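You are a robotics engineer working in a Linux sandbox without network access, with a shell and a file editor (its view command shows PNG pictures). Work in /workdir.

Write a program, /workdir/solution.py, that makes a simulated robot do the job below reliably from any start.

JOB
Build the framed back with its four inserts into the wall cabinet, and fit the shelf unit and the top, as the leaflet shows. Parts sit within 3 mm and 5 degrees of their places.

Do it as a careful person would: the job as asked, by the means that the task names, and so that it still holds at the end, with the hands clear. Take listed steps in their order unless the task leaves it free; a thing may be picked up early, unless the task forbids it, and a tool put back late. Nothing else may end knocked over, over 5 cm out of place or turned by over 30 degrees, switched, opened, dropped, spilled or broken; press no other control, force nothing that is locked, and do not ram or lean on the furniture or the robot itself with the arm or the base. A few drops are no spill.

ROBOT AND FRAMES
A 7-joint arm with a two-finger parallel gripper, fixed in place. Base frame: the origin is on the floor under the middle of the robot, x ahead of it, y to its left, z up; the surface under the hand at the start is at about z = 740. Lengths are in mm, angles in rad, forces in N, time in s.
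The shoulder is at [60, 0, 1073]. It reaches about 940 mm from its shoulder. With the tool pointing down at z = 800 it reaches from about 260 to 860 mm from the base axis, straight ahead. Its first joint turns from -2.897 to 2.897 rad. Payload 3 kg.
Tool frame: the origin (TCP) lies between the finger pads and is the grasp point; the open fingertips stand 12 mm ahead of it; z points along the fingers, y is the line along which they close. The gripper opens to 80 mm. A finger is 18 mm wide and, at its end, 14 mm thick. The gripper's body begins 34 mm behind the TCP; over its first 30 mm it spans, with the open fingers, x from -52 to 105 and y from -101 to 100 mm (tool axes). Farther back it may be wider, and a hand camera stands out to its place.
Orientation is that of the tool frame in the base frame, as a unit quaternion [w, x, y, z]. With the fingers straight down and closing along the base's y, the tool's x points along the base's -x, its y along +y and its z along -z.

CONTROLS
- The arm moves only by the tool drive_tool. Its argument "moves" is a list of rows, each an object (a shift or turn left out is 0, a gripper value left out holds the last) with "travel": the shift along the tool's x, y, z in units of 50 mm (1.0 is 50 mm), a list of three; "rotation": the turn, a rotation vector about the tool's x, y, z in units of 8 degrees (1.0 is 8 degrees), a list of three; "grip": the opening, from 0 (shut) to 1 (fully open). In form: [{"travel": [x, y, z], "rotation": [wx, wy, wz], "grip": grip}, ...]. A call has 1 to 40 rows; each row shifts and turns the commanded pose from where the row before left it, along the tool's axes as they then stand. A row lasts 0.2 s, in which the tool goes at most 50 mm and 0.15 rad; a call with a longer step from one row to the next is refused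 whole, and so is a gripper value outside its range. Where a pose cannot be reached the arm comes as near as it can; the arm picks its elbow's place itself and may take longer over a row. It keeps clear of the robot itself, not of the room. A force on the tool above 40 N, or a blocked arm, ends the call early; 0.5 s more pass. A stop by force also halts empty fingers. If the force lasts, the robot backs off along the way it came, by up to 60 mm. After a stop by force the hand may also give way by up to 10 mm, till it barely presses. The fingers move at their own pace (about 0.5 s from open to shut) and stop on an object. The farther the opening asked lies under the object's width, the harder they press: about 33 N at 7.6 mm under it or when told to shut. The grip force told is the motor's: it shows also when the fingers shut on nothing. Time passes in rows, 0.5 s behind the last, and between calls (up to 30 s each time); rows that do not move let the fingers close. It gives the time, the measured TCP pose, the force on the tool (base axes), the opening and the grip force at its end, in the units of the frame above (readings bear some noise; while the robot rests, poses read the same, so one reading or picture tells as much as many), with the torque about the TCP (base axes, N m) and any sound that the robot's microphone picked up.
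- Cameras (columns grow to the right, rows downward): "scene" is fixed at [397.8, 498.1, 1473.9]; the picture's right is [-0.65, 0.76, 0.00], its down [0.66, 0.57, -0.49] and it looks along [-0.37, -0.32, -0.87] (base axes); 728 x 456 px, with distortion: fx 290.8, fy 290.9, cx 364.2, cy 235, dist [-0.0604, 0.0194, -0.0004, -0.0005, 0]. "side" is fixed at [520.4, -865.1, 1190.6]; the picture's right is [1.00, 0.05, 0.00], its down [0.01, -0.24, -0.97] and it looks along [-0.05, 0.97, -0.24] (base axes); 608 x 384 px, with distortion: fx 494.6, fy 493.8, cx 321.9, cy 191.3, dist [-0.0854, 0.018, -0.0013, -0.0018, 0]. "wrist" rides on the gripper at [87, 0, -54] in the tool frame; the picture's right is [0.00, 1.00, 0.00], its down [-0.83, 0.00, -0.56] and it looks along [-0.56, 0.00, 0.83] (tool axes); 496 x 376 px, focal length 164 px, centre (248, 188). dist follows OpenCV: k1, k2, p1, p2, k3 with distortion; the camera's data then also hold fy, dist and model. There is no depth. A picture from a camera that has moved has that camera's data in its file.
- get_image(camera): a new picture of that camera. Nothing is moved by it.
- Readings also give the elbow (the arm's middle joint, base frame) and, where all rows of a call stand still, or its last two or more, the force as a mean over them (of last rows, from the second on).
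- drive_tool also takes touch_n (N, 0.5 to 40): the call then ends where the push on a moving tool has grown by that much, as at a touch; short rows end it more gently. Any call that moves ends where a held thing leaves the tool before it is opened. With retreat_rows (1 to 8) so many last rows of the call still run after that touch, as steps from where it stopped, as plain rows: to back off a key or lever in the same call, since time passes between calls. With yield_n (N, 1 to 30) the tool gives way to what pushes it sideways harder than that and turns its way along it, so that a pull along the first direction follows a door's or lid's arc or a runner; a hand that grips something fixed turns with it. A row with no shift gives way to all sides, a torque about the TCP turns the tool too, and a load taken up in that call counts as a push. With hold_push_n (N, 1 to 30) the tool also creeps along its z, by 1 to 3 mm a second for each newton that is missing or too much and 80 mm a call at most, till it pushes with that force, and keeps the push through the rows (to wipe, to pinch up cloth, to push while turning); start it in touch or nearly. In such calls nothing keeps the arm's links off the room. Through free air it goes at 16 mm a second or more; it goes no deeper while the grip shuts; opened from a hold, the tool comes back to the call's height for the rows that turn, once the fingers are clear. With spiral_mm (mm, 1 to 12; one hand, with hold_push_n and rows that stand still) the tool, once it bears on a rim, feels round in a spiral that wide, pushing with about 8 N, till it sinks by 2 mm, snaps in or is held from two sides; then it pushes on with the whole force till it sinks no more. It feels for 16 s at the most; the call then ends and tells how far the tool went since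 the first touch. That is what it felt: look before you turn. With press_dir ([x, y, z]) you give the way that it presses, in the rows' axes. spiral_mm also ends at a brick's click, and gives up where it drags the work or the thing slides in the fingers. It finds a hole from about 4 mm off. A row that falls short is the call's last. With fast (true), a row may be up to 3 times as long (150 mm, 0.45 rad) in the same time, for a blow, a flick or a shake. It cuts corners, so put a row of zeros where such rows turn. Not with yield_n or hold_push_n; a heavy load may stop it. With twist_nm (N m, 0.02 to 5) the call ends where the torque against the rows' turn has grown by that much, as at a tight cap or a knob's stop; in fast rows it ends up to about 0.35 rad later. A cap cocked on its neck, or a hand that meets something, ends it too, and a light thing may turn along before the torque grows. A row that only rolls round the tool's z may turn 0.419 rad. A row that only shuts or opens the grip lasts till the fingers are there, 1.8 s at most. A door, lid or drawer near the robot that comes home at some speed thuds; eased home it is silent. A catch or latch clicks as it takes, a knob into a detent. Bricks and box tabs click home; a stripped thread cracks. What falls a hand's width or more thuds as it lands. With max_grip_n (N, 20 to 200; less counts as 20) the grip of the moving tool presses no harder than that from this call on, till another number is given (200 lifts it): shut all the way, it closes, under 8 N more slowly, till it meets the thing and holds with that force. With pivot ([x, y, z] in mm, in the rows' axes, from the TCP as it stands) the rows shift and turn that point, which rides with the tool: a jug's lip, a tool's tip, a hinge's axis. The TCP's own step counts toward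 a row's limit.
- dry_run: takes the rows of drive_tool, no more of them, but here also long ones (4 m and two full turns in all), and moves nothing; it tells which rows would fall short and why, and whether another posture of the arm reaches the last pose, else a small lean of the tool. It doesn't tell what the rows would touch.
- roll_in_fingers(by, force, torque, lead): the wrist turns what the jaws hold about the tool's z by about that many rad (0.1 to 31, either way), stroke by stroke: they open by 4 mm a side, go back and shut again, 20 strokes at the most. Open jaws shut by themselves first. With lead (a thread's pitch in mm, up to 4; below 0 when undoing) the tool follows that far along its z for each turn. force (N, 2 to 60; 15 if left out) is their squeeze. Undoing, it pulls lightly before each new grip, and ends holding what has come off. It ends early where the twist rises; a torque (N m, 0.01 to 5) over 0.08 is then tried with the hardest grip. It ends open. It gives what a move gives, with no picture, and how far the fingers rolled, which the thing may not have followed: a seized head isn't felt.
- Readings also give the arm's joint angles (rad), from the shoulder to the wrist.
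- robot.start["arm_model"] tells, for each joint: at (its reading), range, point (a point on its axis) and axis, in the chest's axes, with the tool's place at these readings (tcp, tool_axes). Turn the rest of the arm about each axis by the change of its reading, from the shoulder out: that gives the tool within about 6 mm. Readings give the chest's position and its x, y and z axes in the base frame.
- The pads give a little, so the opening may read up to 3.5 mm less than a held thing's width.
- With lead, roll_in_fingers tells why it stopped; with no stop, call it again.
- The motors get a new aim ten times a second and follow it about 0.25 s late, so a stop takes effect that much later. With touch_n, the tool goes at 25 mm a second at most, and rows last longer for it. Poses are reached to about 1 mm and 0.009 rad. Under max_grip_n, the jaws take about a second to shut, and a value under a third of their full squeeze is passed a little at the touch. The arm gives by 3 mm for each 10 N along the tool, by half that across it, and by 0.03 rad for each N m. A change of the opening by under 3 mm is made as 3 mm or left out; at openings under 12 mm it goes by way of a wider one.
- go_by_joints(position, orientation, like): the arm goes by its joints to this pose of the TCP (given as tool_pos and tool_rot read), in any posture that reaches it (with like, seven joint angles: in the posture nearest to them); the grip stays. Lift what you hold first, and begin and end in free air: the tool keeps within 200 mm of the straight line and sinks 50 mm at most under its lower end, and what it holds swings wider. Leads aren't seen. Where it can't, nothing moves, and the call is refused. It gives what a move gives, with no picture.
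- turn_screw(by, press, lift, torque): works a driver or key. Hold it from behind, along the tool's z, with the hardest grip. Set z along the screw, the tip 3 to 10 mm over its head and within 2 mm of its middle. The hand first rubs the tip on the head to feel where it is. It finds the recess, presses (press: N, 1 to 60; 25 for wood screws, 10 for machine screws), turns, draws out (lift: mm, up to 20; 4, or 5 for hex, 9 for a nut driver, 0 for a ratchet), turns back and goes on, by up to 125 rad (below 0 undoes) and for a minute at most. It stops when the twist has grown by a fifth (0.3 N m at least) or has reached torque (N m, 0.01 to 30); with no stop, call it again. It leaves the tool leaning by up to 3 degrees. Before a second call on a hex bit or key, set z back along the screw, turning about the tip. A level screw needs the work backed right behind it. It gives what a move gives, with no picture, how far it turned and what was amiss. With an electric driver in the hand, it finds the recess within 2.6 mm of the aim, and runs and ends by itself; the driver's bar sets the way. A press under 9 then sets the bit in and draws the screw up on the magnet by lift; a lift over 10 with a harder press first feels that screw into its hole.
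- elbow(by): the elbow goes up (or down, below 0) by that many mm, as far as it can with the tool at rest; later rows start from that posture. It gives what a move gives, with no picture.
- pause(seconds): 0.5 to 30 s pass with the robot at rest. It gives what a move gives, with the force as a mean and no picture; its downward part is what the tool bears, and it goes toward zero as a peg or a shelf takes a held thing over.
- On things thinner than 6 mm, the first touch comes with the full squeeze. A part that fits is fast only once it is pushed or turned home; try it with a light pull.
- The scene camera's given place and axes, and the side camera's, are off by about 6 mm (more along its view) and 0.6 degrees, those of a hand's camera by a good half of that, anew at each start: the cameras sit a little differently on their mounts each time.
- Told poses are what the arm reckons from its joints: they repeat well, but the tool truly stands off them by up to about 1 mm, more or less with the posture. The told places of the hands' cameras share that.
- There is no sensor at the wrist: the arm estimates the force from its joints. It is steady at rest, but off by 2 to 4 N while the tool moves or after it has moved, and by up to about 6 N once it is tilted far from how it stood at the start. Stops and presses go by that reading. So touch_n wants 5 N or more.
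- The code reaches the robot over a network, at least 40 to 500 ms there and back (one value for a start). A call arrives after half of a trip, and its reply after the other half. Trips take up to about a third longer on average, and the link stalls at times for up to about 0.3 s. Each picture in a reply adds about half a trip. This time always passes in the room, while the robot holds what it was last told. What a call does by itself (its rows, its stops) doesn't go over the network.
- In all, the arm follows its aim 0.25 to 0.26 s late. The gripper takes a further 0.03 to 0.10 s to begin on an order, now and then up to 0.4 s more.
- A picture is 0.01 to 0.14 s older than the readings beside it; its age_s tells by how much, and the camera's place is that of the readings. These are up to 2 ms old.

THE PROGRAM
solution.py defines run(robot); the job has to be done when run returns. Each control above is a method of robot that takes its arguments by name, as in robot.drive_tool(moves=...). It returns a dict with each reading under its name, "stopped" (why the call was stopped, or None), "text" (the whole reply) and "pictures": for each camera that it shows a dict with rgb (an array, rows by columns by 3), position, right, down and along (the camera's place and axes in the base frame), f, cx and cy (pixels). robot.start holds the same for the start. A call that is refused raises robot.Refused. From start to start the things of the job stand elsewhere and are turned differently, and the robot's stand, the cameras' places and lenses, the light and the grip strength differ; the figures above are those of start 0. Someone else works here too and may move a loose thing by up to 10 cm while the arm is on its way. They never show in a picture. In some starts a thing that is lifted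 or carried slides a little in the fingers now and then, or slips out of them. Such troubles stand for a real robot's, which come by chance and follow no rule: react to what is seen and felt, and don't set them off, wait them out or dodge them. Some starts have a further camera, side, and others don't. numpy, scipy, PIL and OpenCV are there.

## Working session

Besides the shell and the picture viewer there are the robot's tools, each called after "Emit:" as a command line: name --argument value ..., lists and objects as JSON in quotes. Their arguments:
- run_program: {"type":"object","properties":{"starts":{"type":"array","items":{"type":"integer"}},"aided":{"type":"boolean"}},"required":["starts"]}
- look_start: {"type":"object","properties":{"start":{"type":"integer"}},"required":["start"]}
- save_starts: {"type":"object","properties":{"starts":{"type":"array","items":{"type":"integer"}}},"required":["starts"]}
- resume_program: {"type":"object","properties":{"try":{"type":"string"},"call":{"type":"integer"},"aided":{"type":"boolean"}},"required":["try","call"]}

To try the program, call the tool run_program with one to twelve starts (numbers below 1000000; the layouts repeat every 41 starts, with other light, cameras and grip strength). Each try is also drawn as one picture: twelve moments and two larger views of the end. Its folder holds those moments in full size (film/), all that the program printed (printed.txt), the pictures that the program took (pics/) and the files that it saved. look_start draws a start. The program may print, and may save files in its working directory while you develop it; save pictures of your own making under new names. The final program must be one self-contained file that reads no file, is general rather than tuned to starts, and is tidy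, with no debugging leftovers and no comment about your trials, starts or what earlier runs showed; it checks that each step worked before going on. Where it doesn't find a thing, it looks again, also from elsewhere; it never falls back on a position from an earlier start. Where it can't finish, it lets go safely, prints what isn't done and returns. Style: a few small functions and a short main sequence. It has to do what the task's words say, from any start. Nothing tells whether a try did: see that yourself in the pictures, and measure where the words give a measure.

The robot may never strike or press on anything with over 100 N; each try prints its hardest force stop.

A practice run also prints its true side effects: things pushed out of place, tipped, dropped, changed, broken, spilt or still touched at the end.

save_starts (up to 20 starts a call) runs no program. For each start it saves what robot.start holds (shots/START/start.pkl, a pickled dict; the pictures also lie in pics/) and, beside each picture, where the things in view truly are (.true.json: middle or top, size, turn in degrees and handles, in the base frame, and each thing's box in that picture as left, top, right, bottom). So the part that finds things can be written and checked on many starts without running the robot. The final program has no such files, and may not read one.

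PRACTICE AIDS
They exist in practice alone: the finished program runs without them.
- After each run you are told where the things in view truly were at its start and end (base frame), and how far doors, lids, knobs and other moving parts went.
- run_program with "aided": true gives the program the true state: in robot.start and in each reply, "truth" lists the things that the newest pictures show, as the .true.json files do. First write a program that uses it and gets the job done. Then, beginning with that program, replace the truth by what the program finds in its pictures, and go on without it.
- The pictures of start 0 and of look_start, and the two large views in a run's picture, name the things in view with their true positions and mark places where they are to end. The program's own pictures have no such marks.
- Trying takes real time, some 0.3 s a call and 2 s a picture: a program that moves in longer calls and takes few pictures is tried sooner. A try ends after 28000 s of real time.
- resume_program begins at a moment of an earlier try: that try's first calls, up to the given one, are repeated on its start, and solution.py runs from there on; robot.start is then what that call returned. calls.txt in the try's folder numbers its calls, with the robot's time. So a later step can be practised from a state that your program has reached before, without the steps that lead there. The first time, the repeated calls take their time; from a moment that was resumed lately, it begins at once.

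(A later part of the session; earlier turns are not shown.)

View /workdir/runs/035_start278/film.png

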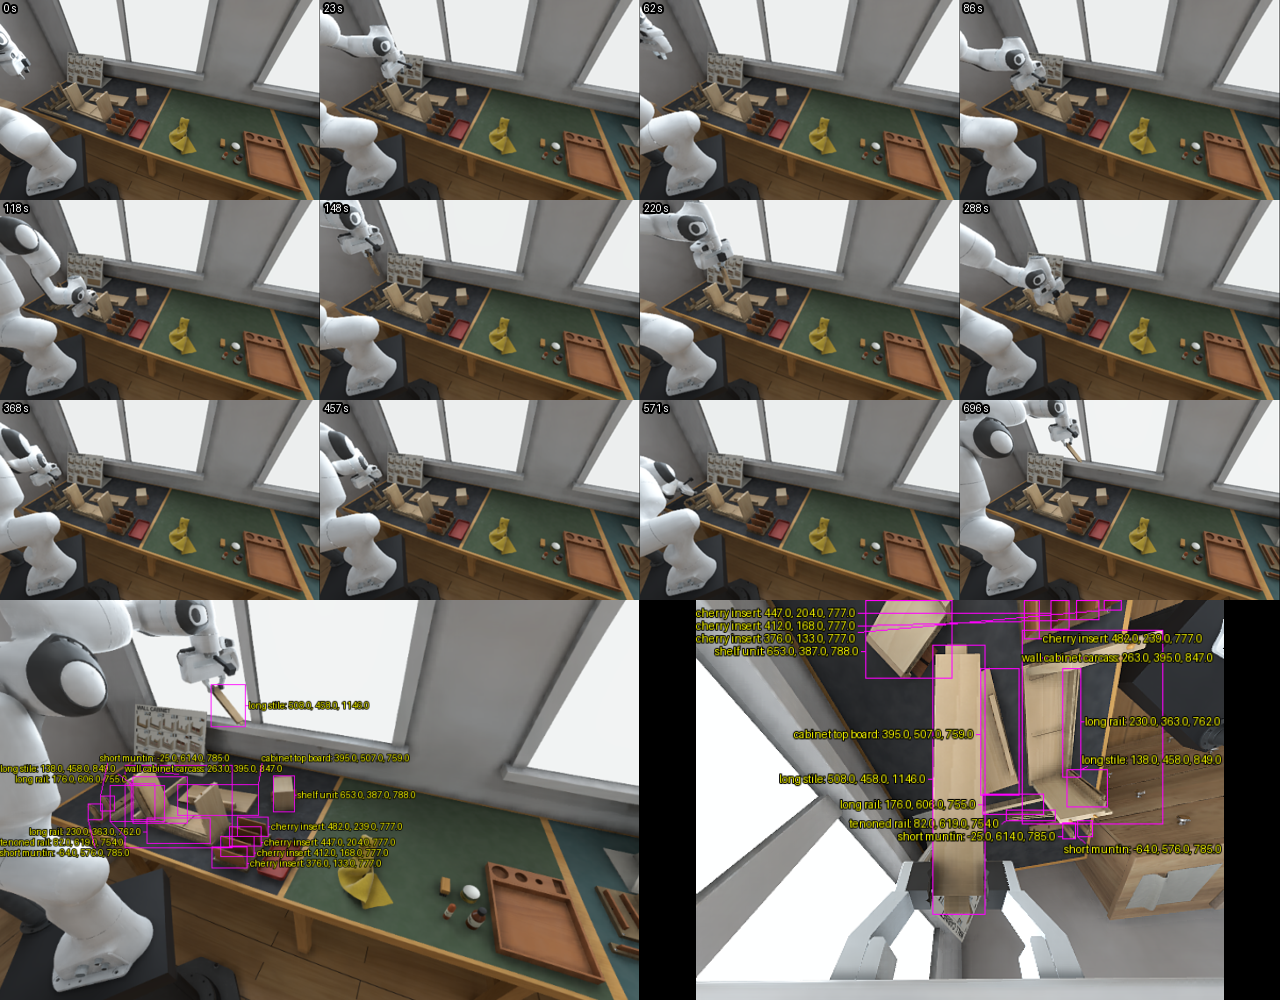

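```bash
cd /workdir && wc -l src/*.py && cat dev/show.sh && cat src/g_placing.py
```

```text
  199 src/a_geometry.py
  304 src/b_vision.py
  154 src/c_arm.py
  162 src/d_survey.py
  248 src/e_planning.py
  189 src/f_handling.py
  303 src/g_placing.py
   46 src/h_main.py
 1605 total
#!/bin/sh
cat /workdir/runs/$1/log.txt | grep -v '#.*w=[0-9.]* $' | grep -v '#.*picture' | sed 's/p=\[[^]]*\]//; s/ T=\[[^]]*\]//; s/  */ /g; s/the force on the tool changed.*/touch/'
# ---------------------------------------------------------------- fitting in

BACK = -46                          # the middle plane of the framed back, in the carcass's frame
FRAME = [(BOTTOM_RAIL, [pose(0, BACK, 7)]),
         (STILE, [pose(-132, BACK, 26, rz=180), pose(132, BACK, 26)])]
FILLING = [(MUNTIN, [pose(0, BACK, 26)]),
           (INSERT, [pose(-65.5, BACK, 31), pose(65.5, BACK, 31)]),
           (MID_RAIL, [pose(0, BACK, 95)]),
           (SHELF, [pose(67, 6.2, 10)]),
           (MUNTIN, [pose(0, BACK, 112)]),
           (INSERT, [pose(-65.5, BACK, 117), pose(65.5, BACK, 117)]),
           (TOP_RAIL, [pose(0, BACK, 181)]),
           (TOP, [pose(0, 0, 205)])]
STAYED, PUSHED = (0.6, 0.6, 0.4, 0.01, 0.01, 0.15), (3, 3, 0.6, 0.01, 0.01, 1)      # how far off the carcass may be
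NUDGES = (0, 0), (0, -0.9), (0, 0.7), (1, -0.4), (-1, -0.4), (0, -1.7), (2.5, 0), (-2.5, 0)


def refit(thing, view, scene, tight, loose, frame=None):
    """Fit a thing that has probably stayed put; the loose fit counts only where it is clearly a better one."""
    moved, others = Thing(thing.shape, thing.pose), without(thing, scene)
    before = thing.pose  # dev
    score, moved_score = fit(thing, [view], others, tight, frame), fit(moved, [view], others, loose, frame)
    F = pose(*thing.middle) if frame is None else frame  # dev
    print("   fit %s %.2f" % (thing.name, score), offset(F, thing.pose @ inv(before) @ F), "%.2f" % moved_score, offset(F, moved.pose @ inv(before) @ F))
    if moved_score > score + 0.04:
        thing.pose = moved.pose
    return max(score, moved_score)


def edge_on(load):
    """Whether a load is held by its faces, so that the camera lies in its plane."""
    return abs(load.place[1, 1]) > 0.9


def track_load(load, view, scene):
    """Bring the load's place in the hand up to date."""
    pads = load.pose @ pose(*inv(load.place)[:3, 3])
    if load.shape in FLAT and edge_on(load):
        before = load.place  # dev
        fit(load, [view], scene, (0.01, 0.5, 0.01, 0.3, 0.01, 0.3), pads)
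        print("   held", offset(before, load.place))
    elif load.shape in RAILS and edge_on(load):
        refit(load, view, scene, (0.01, 0.5, 0.2, 0.3, 0.1, 0.3), (0.01, 0.5, 5, 0.3, 2.5, 0.3), pads)
    else:
        refit(load, view, scene, (0.7, 0.7, 0.7, 0.7, 0.7, 0.3), (1.5, 1.5, 5, 3, 3, 0.5), pose(*pads[:3, 3]))


def observe(arm, seat, scene, *earlier, slide=0, pivot=0):
    """Take a picture and update the load and what its seat is in; a flat load may have slid or pivoted by so much."""
    view, base, screens = arm.look(), seat.carrier, scene + [arm.load]
    if pivot and arm.load.shape in FLAT and edge_on(arm.load):
        arm.load.place = slipped(arm.load, [*earlier, view], scene, slide, pivot)
    track_load(arm.load, view, scene)
    view.as_expected = True
    if base and not in_cabinet(seat):
        fit(base, [view], screens, STAYED, carried=riders(base, scene))
    elif base and seat.shape is not TOP and in_sight(base, [view], screens):
        view.as_expected = refit(base, view, screens, STAYED, PUSHED) > 0.35
    return view


def glimpsed(carcass, view, scene):
    """Whether a view past the held top shows the carcass by the parts in it. It is too poor to tell a slight shift."""
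    known = carcass.pose
    there = fit(carcass, [view], scene, (1.2, 1.2, 0.6, 0.01, 0.01, 0.3), carried=riders(carcass, scene)) > 0.42
    print("   glimpse", there, offset(known, carcass.pose))
    if not there or norm(offset(known, carcass.pose)[:2]) < 2.5:
        carcass.pose = known
    return there


def origin(seat):
    """The frame at a seat that has the axes of what the seat is in."""
    return (seat.carrier.pose if seat.carrier else np.eye(4)) @ pose(*seat.place[:3, 3])


def misplaced(part, seat):
    """How far a part is off a seat."""
    return offset(origin(seat), part.pose @ inv(seat.pose) @ origin(seat))


def at(z, x=0, y=0, rx=0, ry=0, rz=0):
    """A point on the way in, as an offset from the seat."""
    return np.array([x, y, z, rx, ry, rz], float)


def in_cabinet(thing):
    return bool(thing.carrier) and thing.carrier.shape is CARCASS


def gate(height, to, x=0, y=0):
    """A leg past a narrow place at a height, with two halts before it for the arm to settle."""
    return [at(z, x, y) for z in (height + 7, height + 4, to)]


def legs(seat):
    """The way into a seat, as lists of points; the first leg only leads to the start."""
    shape, out, stiles = seat.shape, np.sign(seat.place[0, 3]), 181 - seat.place[2, 3]
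    if not in_cabinet(seat):
        return [[at(26)], gate(11, -3)]
    if shape in (BOTTOM_RAIL, TOP_RAIL):    # in from behind, one end first
        return [[at(15, -2, -22, rz=3)], [at(15, -2, -10, rz=3), at(15, 1.5, -10, rz=3), at(15, 1.5, -4), at(15, 0.5, 0.5)],
                [at(14), at(2 + 4 * (shape is TOP_RAIL))], [at(-3)]]
    if shape is STILE:                      # into the groove, then along it to the mortise
        return [[at(26, -3 * out)], gate(11, 7, -3 * out), [at(7, out), at(-3, out / 2)]]
    if shape is MID_RAIL:
        return [[at(106, -2.5, -4.7, -30, 3)], [at(55)], gate(11, -3)]
    if shape is INSERT and stiles > 100:    # into the stile's groove, then outward past the muntin's tenon
        return [[at(167, -2 * out)], gate(150, 145, -2 * out), [at(90, out)] + gate(75, 70, out), [at(59, out)], gate(6, -3)]
    if shape is INSERT:
        return [[at(92, out / 2)], gate(75, 70, out / 2), [at(59, out / 2)], gate(6, -3)]
    if shape is SHELF:
        return [[at(24, -4)], gate(4, -3)]
    return [[at(26)], gate(11 if shape is MUNTIN else 8, -3)]


def waypoint(seat, point):
    """A part's pose at a point of its way in. The back can tip backward, so its parts keep a little to the front."""
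    return origin(seat) @ pose(*point + at(0, y=0.15 * (seat.place[1, 3] == BACK))) @ inv(origin(seat)) @ seat.pose


def height_left(load, seat):
    """How far the highest point of the load's lower side is above its seat."""
    corners = list(itertools.product(*np.c_[load.shape.low, load.shape.high]))
    now, seated = (apply(inv(origin(seat)) @ thing.pose, corners)[:, 2] for thing in (load, seat))
    return (now - seated)[seated < seated.min() + 1].max()


def jiggle(arm, seat):
    """Work the load to and fro under a light push."""
    shifts = [(0, 0), (0, -1.4), (1.8, -0.5), (0, 1), (-1.8, -0.5), (0, -1.4), (0, 0.8), (0, 0)]
    arm.slide(*[pose(*origin(seat)[:3, :3] @ (x, y, -2)) @ arm.aim for x, y in shifts], step=1.5)


def follow(arm, leg, nudge, seat):
    """Take the load along a leg of its way in, up to where it meets something; returns whether it felt resistance."""
    for point in leg:
        for attempt in range(2):
            stopped = steer(arm, waypoint(seat, point + nudge), touch_n=8)
            off = misplaced(arm.load, seat)
            print("   at", point + nudge, off, "STOP" if stopped else "")
            if not stopped or off[2] < point[2] + 2:
                break
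            if off[2] < 1.3 or off[2] > 13 or attempt:
                return True
            jiggle(arm, seat)
    return off[2] > point[2] + 0.7


def thread(arm, seat, scene):
    """Work the middle rail between the stiles: one end first, and leaning so that its tenons' corners find the grooves."""
    for y in (0, -1.2, 0.8, -2.4):
        for z, x, tilt in ((106, -2.5, 3), (90.3, -2.5, 3), (90.3, 1.3, 3), (84.3, 1.3, 0), (75, 0.3, 0)):
            steer(arm, waypoint(seat, at(z, x, y - 4.7, -30, tilt)), touch_n=6)
        landed = misplaced(arm.load, seat)[2]
        for point in (at(-0.3, 0, -3.2, -30), at(-1.5, 0, -2, -30), at(-6.5, 0, 0.6), at(-8.5, 0, 0.2)):
            steer(arm, waypoint(seat, point + at(landed, 0, y)), touch_n=12)
        observe(arm, seat, scene)
        print("   thread %.1f" % landed, misplaced(arm.load, seat), "left %.1f" % height_left(arm.load, seat))
        if height_left(arm.load, seat) < 76.5:
            return True
        print("   RETRY")
        arm.slide(raised(arm.aim, 25), step=8)
    return False


def approach(arm, seat, start, scene):
    """Bring the load to the start of its way in, measuring it and the carcass as it comes down.

    The top would hide the carcass, so it comes down before it.
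    """
    height = max(40, 240 - seat.place[2, 3] - start[2]) if in_cabinet(seat) else 25
    for _ in range(3):
        joints = descent(waypoint(seat, start) @ inv(arm.load.place), height + 20, arm, scene)
        aside = solve(pose(*130 * scene[0].pose[:3, 1]) @ link_poses(joints)[-1], joints)
        peeking = seat.shape is TOP and in_cabinet(seat) and aside is not None
        travel(arm, aside if peeking else joints, scene)
        view = arm.look()
        arm.slide(raised(arm.aim, -20))
        view = observe(arm, seat, scene, view, slide=26, pivot=12)
        if glimpsed(scene[0], view, scene + [arm.load]) if peeking else view.as_expected:
            arm.lag[:] = 0
            arm.slide(*[waypoint(seat, start + at(z)) @ inv(arm.load.place) for z in (height, 0)], step=25, touch_n=10)
            return observe(arm, seat, scene, view, slide=10, pivot=5)
        find_again(arm, scene[0], scene)
    raise Trouble("the carcass is not seen from above")


def insert(arm, seat, scene):
    """Take the load into its seat; where it is held up, back off and try a little to the side. Returns whether it is in."""
    way = legs(seat)
    approach(arm, seat, way[0][0], scene)
    if seat.shape is MID_RAIL and in_cabinet(seat) and not thread(arm, seat, scene):
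        return False
    for leg in way[1:]:
        goal = leg[-1][2]
        for nudge in NUDGES:
            resisted = follow(arm, leg, at(0, *nudge), seat)
            observe(arm, seat, scene, slide=0.5, pivot=7 * (resisted and arm.load.shape is INSERT and goal > 0))
            left = height_left(arm.load, seat)
            print("   end", misplaced(arm.load, seat), "left %.1f" % left)
            if left < max(0, goal) + 2.3:
                break
            print("   RETRY")
            arm.slide(raised(arm.aim, 8))
            ahead = [point for point in leg if point[2] < left]
            leg = gate(left, 0, *ahead[0][:2])[:2] + ahead
        else:
            return False
    return True


def redness(part, view, scene):
    """How red most of a flat part's face is, as far as a view shows it."""
    x, z = np.meshgrid(*[np.linspace(-0.6, 0.6, 8)] * 2)
    y = np.full_like(x, 1.1 * np.sign(apply(inv(part.pose), view.camera[:3, 3])[1]))
    grid = apply(part.pose, part.shape.middle + np.dstack([x, y, z]) * (part.shape.high - part.shape.middle))
    level, weight = view.brightness(grid, red=True)
    seen = (weight.ravel() > 0) & view.unhidden(grid.reshape(-1, 3), scene)
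    return np.percentile(level.ravel()[seen], 20) if seen.any() else np.nan


def inspect(arm, part, scene):
    """Look at the cabinet from before or behind, from up to four places; returns whether a part is seen in its seat."""
    carcass, choices = scene[0], []
    for heading, pitch in itertools.product((-90, -60, -120, 90, 60, 120)[:3 if part.shape is SHELF else 6], (-30, -10)):
        tool = carcass.pose @ pose(part.place[0, 3] / 2, BACK, 270, rz=heading) @ pose(x=-90, ry=pitch) @ DOWN
        cost, joints = reach(tool, 0, arm.opening, scene)
        if joints is not None:
            choices.append((cost + (pitch + 30) / 5 + abs(abs(heading) - 90) / 15 + abs(joints - arm.joints).max(), joints))
    for _, joints in sorted(choices, key=lambda choice: choice[0])[:4]:
        with contextlib.suppress(Unreachable):
            travel(arm, joints, scene)
            view, known = arm.look(), carcass.pose
            fit(carcass, [view], scene, (3, 3, 1, 0.01, 0.01, 0.7))
            twin = Thing(part.shape, part.pose)
            score = fit(twin, [view], without(part, scene), (0.6, 0.6, 0.6, 0.3, 0.3, 0.2))
            print("   seen %.2f" % score, misplaced(twin, part), offset(known, carcass.pose))
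            there = score > 0.33
            if part.shape is INSERT:
                there = redness(part, view, scene) > redness(first(STILE, scene), view, scene) + 0.15
            miss, carcass.pose = norm(twin.middle - part.middle), known
            if there and miss < 3:
                return True
    return False


def put_back(arm, scene):
    """Come down with the load to where it was taken from, or near there, and let go."""
    arm.slide(raised(arm.aim, max(0, BENCH + 250 - arm.load.pose[2, 3])), step=15)
    home = arm.home
    for seat in itertools.chain([home], () if home.carrier else spots(home, LIES[lie(home.pose)], scene)):
        if reach(seat.pose @ inv(arm.load.place), 90, arm.opening, scene)[1] is not None:
            if not insert(arm, seat, scene):
                arm.slide(raised(arm.aim, -20), step=5, touch_n=8)
            return release(arm, seat, scene)
    raise Trouble(f"there is no place to put the {arm.load.name} down")


def remeasure(arm, tool, scene):
    """Measure the carcass with an empty hand, from above a pose of the tool."""
    travel(arm, descent(tool, BENCH + 290 - tool[2, 3], arm, scene), scene)
    refit(scene[0], arm.look(), scene, STAYED, PUSHED)


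def recover(arm, scene):
    """Find the part that has slipped out of the fingers: at its old place or under the hand."""
    part, arm.load = arm.load, None
    print("! dropped", part.name, "at", part.middle, "home", arm.home.middle)
    if norm((part.middle - arm.home.middle)[:2]) < 60:
        part.place, part.carrier = arm.home.place, arm.home.carrier
    else:
        part.place, part.carrier = raised(part.pose, BENCH - part.middle[2]), None
    scene.append(part)
    arm.slide(raised(arm.pose, 60))
    find_again(arm, part, scene)


def install(arm, shape, seats, scene):
    """Put a part of a shape into one of the seats. A fallen one is stood up first; one that does not go in is taken anew."""
    for _ in range(7):
        try:
            seat = fetch(arm, shape, seats, scene)
            part = arm.load
            if not insert(arm, seat, scene):
                print("! put back")
                tool = arm.aim
                put_back(arm, scene)
                if in_cabinet(seat):
                    remeasure(arm, tool, scene)
                continue
            release(arm, seat, scene)
        except Dropped:
            recover(arm, scene)
            continue
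        if in_cabinet(seat):
            if inspect(arm, part, scene):
                return
            raise Trouble(f"the {part.name} is not seen in its place")
        print("! stood up", part.name, lie(part.pose))
    raise Trouble(f"the {NAMES[shape]} does not go in")
```

```bash
cd /workdir && cat src/h_main.py && cat src/f_handling.py
```

```text
# ---------------------------------------------------------------- the job

def open_seats(shape, places, scene):
    return vacant([Thing(shape, place, scene[0]) for place in places], scene)


def make_room(arm, steps, scene):
    """Shift in good time the parts that the hand could not get at later."""
    later = list(scene)
    for seat in [seat for shape, places in steps for seat in open_seats(shape, places, scene)]:
        for _ in range(3):
            part, hold = choose_part(seat.shape, [seat], later)
            plan = not hold and not part.carrier and choose_shift(part, [seat], scene, later)
            try:
                if not plan or shift(arm, plan, scene):
                    break
            except Dropped:
                recover(arm, scene)
        later = without(part, later) + [seat]


def build(arm, steps, scene):
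    for shape, places in steps:
        while seats := open_seats(shape, places, scene):
            install(arm, shape, seats, scene)


def give_up(arm, scene, trouble):
    """Put down what the hand holds, lift the hand clear and tell what is left to do."""
    with contextlib.suppress(Trouble, arm.robot.Refused):
        if arm.load:
            put_back(arm, scene)
        arm.slide(raised(arm.pose, 60), step=15)
    left = [NAMES[shape] for shape, places in FRAME + FILLING for _ in (open_seats(shape, places, scene) if scene else places)]
    print(f"Not done, as {trouble}. Still to fit: {', '.join(left) or 'nothing'}.")


def run(robot):
    arm, scene = Arm(robot), []
    try:
        survey(arm, scene)
        build(arm, FRAME, scene)
        make_room(arm, FILLING, scene)
        build(arm, FILLING, scene)
    except (Trouble, robot.Refused) as trouble:
        give_up(arm, scene, trouble)
# ---------------------------------------------------------------- picking up

def steer(arm, target, **options):
    """Bring the load, or else the tool, to a pose, making good what the moves before missed by."""
    held = arm.load.place if arm.load else np.eye(4)
    tool = pose(*arm.lag) @ target @ inv(held)
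    stopped = arm.slide(tool, step=np.clip(norm((tool - arm.aim)[:3, 3]) / 4, 1.5, 6), **options)
    if not stopped:
        arm.lag = (arm.lag + 0.6 * (target - arm.pose @ held)[:3, 3]).clip(-1, 1) * (1, 1, 0)
    return stopped


def sight(part, views, scene, sigma):
    """Fit a part that waits. One in a rack is seen edge-on, so the rack and its neighbours tell where it is."""
    if part.carrier:
        fit(part.carrier, views, scene, np.multiply(sigma, 0.6), carried=riders(part.carrier, scene))
        return fit(Thing(part.shape, part.pose), views, without(part, scene), (0.2, 0.5, 0.2, 0.5, 0.1, 0.3))
    return fit(part, views, scene, sigma)


def look_at(arm, point, heading, scene):
    """A close view of a point from one side, as a list that is empty if the hand has no room there."""
    for height in (100, 170, 250):
        if (joints := reach(pose(*point, rz=heading) @ pose(-70, 0, height) @ DOWN, 0, arm.opening, scene, 3)[1]) is not None:
            with contextlib.suppress(Unreachable):
                travel(arm, joints, scene)
                return [arm.look()]
    return []


def side_view(arm, rail, scene):
    """A view across a rail, which shows both its ends."""
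    across = np.degrees(np.arctan2(rail.pose[1, 0], rail.pose[0, 0])) + 90
    across += 180 * (np.cos(np.radians(across - bearing(rail.middle))) < 0)
    return look_at(arm, rail.middle, across, scene) or look_at(arm, rail.middle, across + 180, scene)


def falls(thing, views, scene, radius):
    """Guesses at where a thing is now: by its outline as it stands or lies level, and by its silhouette as it lies anyhow."""
    shape, silhouettes = thing.shape, Silhouettes(thing.shape, views, scene)
    ways = (4,) if shape in FLAT else (0, 4) if shape in RAILS else (0, 4, 5) if shape is SHELF else (0,)
    rests = [raised(resting(shape, LIES[way]), BENCH + z) for way in ways for z in (0, 14)[:1 + (shape in RAILS + FLAT)]]
    places = [place for rest in rests for _, place in candidates(shape, rest, views, thing.middle, radius)]
    return [(silhouettes.likeness(place), place) for place in places + silhouettes.search(thing.middle, radius)]


def strayed(views, scene, least):
    """The things that are loose on the bench and not where some views should show them."""
    shown = [t for t in scene if t.shape in (CARCASS, *GRIPS) and not t.carrier and in_sight(t, views, scene)]
    scores = [fit(Thing(t.shape, t.pose), views, without(t, scene), (1.5, 1.5, 0.7, 0.15, 0.15, 0.5)) for t in shown]
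    print("   watch", [(t.name, round(float(s), 2)) for t, s in zip(shown, scores)])
    return [t for t, score in zip(shown, scores) if score < least]


def relocate(arm, thing, views, radius, known, scene):
    """Find a thing among the known ones in some views, and measure it closely if it has fallen; returns whether it is found."""
    if sight(thing, views, known, RESTING) > 0.7:
        return True
    found = Thing(thing.shape, thing.pose)
    if not locate(found, falls(found, views, known, radius), views, known, 1.05):
        return False
    print("! found again", thing.name, offset(thing.pose, found.pose), found.pose[2, :3])
    if found.pose[2, 2] < 0.999 or thing.shape in FLAT:
        headings = bearing(found.middle) + np.arange(0, 360, 90)
        views = views[-3:] + [view for heading in headings for view in look_at(arm, found.middle, heading, scene)]
        if not locate(found, [(0.6, found.pose)] + falls(found, views, known, thing.shape.radius / 2), views, known, 1.15):
            return False
        print("! measured", thing.name, offset(thing.pose, found.pose), found.pose[2, :3])
    thing.carrier, thing.pose = None if lie(found.pose) else thing.carrier, found.pose
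    return True


def find_again(arm, thing, scene):
    """Look for a thing and any that it has knocked: around the place where it was, and then from farther off."""
    azimuth, radius, views = bearing(thing.middle), min(norm((thing.middle - SHOULDER)[:2]), 660), []
    for turn, height, search in ((0, 320, 220), (20, 400, 350), (45, 400, 700)):
        for side in (-1, 0, 1):
            for joints in itertools.islice(postures(viewpoint(azimuth - side * turn, radius, height, 70 * side)), 1):
                with contextlib.suppress(Unreachable):
                    travel(arm, joints, scene)
                    views.append(arm.look())
                    views[-1].free &= ~views[-1].cover([arm.load] if arm.load else [], 3)
        lost = [thing] + strayed(views, without(thing, scene), 0.5)
        known = [t for t in scene if t not in lost]
        for one in sorted(lost, key=lambda t: -t.shape.radius):
            known += [one] * relocate(arm, one, views, search, known, scene)
        if thing in known:
            return
    raise Trouble(f"the {thing.name} is not found")


def seize(arm, part, hold, scene):
    """Close the fingers on a part and return True, or else find anew what was not in its place."""
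    arm.grip(hold.opening)
    views = side_view(arm, part, scene) if part.shape in RAILS and not part.carrier else []
    travel(arm, hold.joints, scene)
    arm.lag[:] = 0
    views.append(arm.look())
    before = part.pose  # dev
    score, lost = sight(part, views, scene, RESTING), strayed(views[-1:], scene, 0.3)
    print("   far fit %.2f" % score, offset(before, part.pose))
    if score > 0.5 and not lost and not arm.slide(raised(part.pose @ hold.grasp @ hold.lean, 40), step=10, touch_n=15):
        views.append(arm.look())
        before = part.pose  # dev
        sight(part, views, scene, (1, 1, 0.7, 0.15, 0.15, 0.5))
        score = fit(Thing(part.shape, part.pose), views[-1:], without(part, scene), (0.3, 0.5, 0.3, 0.3, 0.1, 0.3))
        print("   near fit %.2f" % score, offset(before, part.pose))
        if score > 0.3 and not steer(arm, part.pose @ hold.grasp @ hold.lean, touch_n=15):
            arm.grip(0)
            missed = offset(part.pose @ hold.grasp @ hold.lean, arm.pose)
            print("   gripped", arm.opening, missed)
            if -2.5 < arm.opening - hold.width < 2.5 + 12 * abs(hold.lean[1, 2]):
                arm.load, arm.home = part, Thing(part.shape, part.place, part.carrier)
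                part.place, part.carrier = inv(hold.grasp @ pose(missed[0], 0, missed[2], ry=missed[4])), arm
                scene.remove(part)
                return True
            arm.grip(hold.opening)
    arm.slide(link_poses(hold.joints)[-1])
    for thing in lost or [part]:
        find_again(arm, thing, scene)
    return False


def release(arm, seat, scene):
    """Open the fingers and draw them off upward, leaving the load in a seat."""
    part, arm.load = arm.load, None
    arm.grip(ajar(arm.opening))
    part.place, part.carrier = seat.place, seat.carrier
    scene.append(part)
    arm.slide(raised(arm.pose, 30), step=10)
    arm.slide(raised(arm.aim, 50))


def shift(arm, plan, scene):
    """Drag or carry a part to another spot on the bench; returns whether the hand got hold of it."""
    part, hold, spot, height = plan
    print("   shift", part.name, round(hold.cost, 1), offset(DOWN, hold.grasp), offset(np.eye(4), hold.lean), offset(part.pose, spot.pose), height)
    if not seize(arm, part, hold, scene):
        return False
    goal = raised(spot.pose, np.clip(part.middle[2] - spot.middle[2], -1, 1)) @ inv(part.place)
    arm.slide(raised(arm.aim, height or 90), step=10)
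    if height:
        arm.slide(raised(goal, height), raised(goal, -1 * (height > 1)), step=6, touch_n=12)
    else:
        insert(arm, spot, scene)
    release(arm, Thing(part.shape, part.pose), scene)
    return True


def rake(arm, part, scene):
    """Draw a part that the fingers cannot get round into the open, by pressing on it."""
    before = part.pose
    find_again(arm, part, scene)
    if norm(offset(before, part.pose)) > 8:
        return
    if not (plan := choose_stroke(part, without(part, scene))):
        raise Trouble(f"the hand cannot get at the {part.name}")
    joints, start, stroke = plan
    print("! rake", part.name, start[:3, 3], stroke)
    arm.grip(0)
    travel(arm, joints, scene)
    arm.slide(raised(start, 3), step=10, touch_n=8)
    arm.slide(*[arm.aim] * 10, pose(*stroke) @ arm.aim, step=3, hold_push_n=8)
    arm.slide(raised(arm.aim, 80), step=20)
    part.place, part.carrier = pose(*stroke / 2) @ part.pose, None
    find_again(arm, part, scene)


def fetch(arm, shape, seats, scene):
    """Pick up a part of a shape, after shifting it if it lies badly; returns the seat that the hold suits."""
    for _ in range(6):
        part, hold = choose_part(shape, seats, scene)
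        if not hold and not part.carrier and (plan := choose_shift(part, seats, scene, scene)):
            shift(arm, plan, scene)
            continue
        hold = hold or choose_hold(part, seats, without(part, scene), 28)
        if not hold:
            rake(arm, part, scene)
            continue
        print("   hold", part.name, round(hold.cost, 1), offset(DOWN, hold.grasp), offset(np.eye(4), hold.lean))
        if seize(arm, part, hold, scene):
            arm.slide(raised(arm.aim, 30), step=10, touch_n=20)
            arm.slide(raised(arm.aim, 60))
            for thing in (part, arm.home, hold.seat) if lie(hold.seat.pose) == 1 else ():
                thing.place = thing.place @ resting(shape, LIES[1])         # the same either way up
            return hold.seat
    raise Trouble(f"the {NAMES[shape]} cannot be picked up")
```

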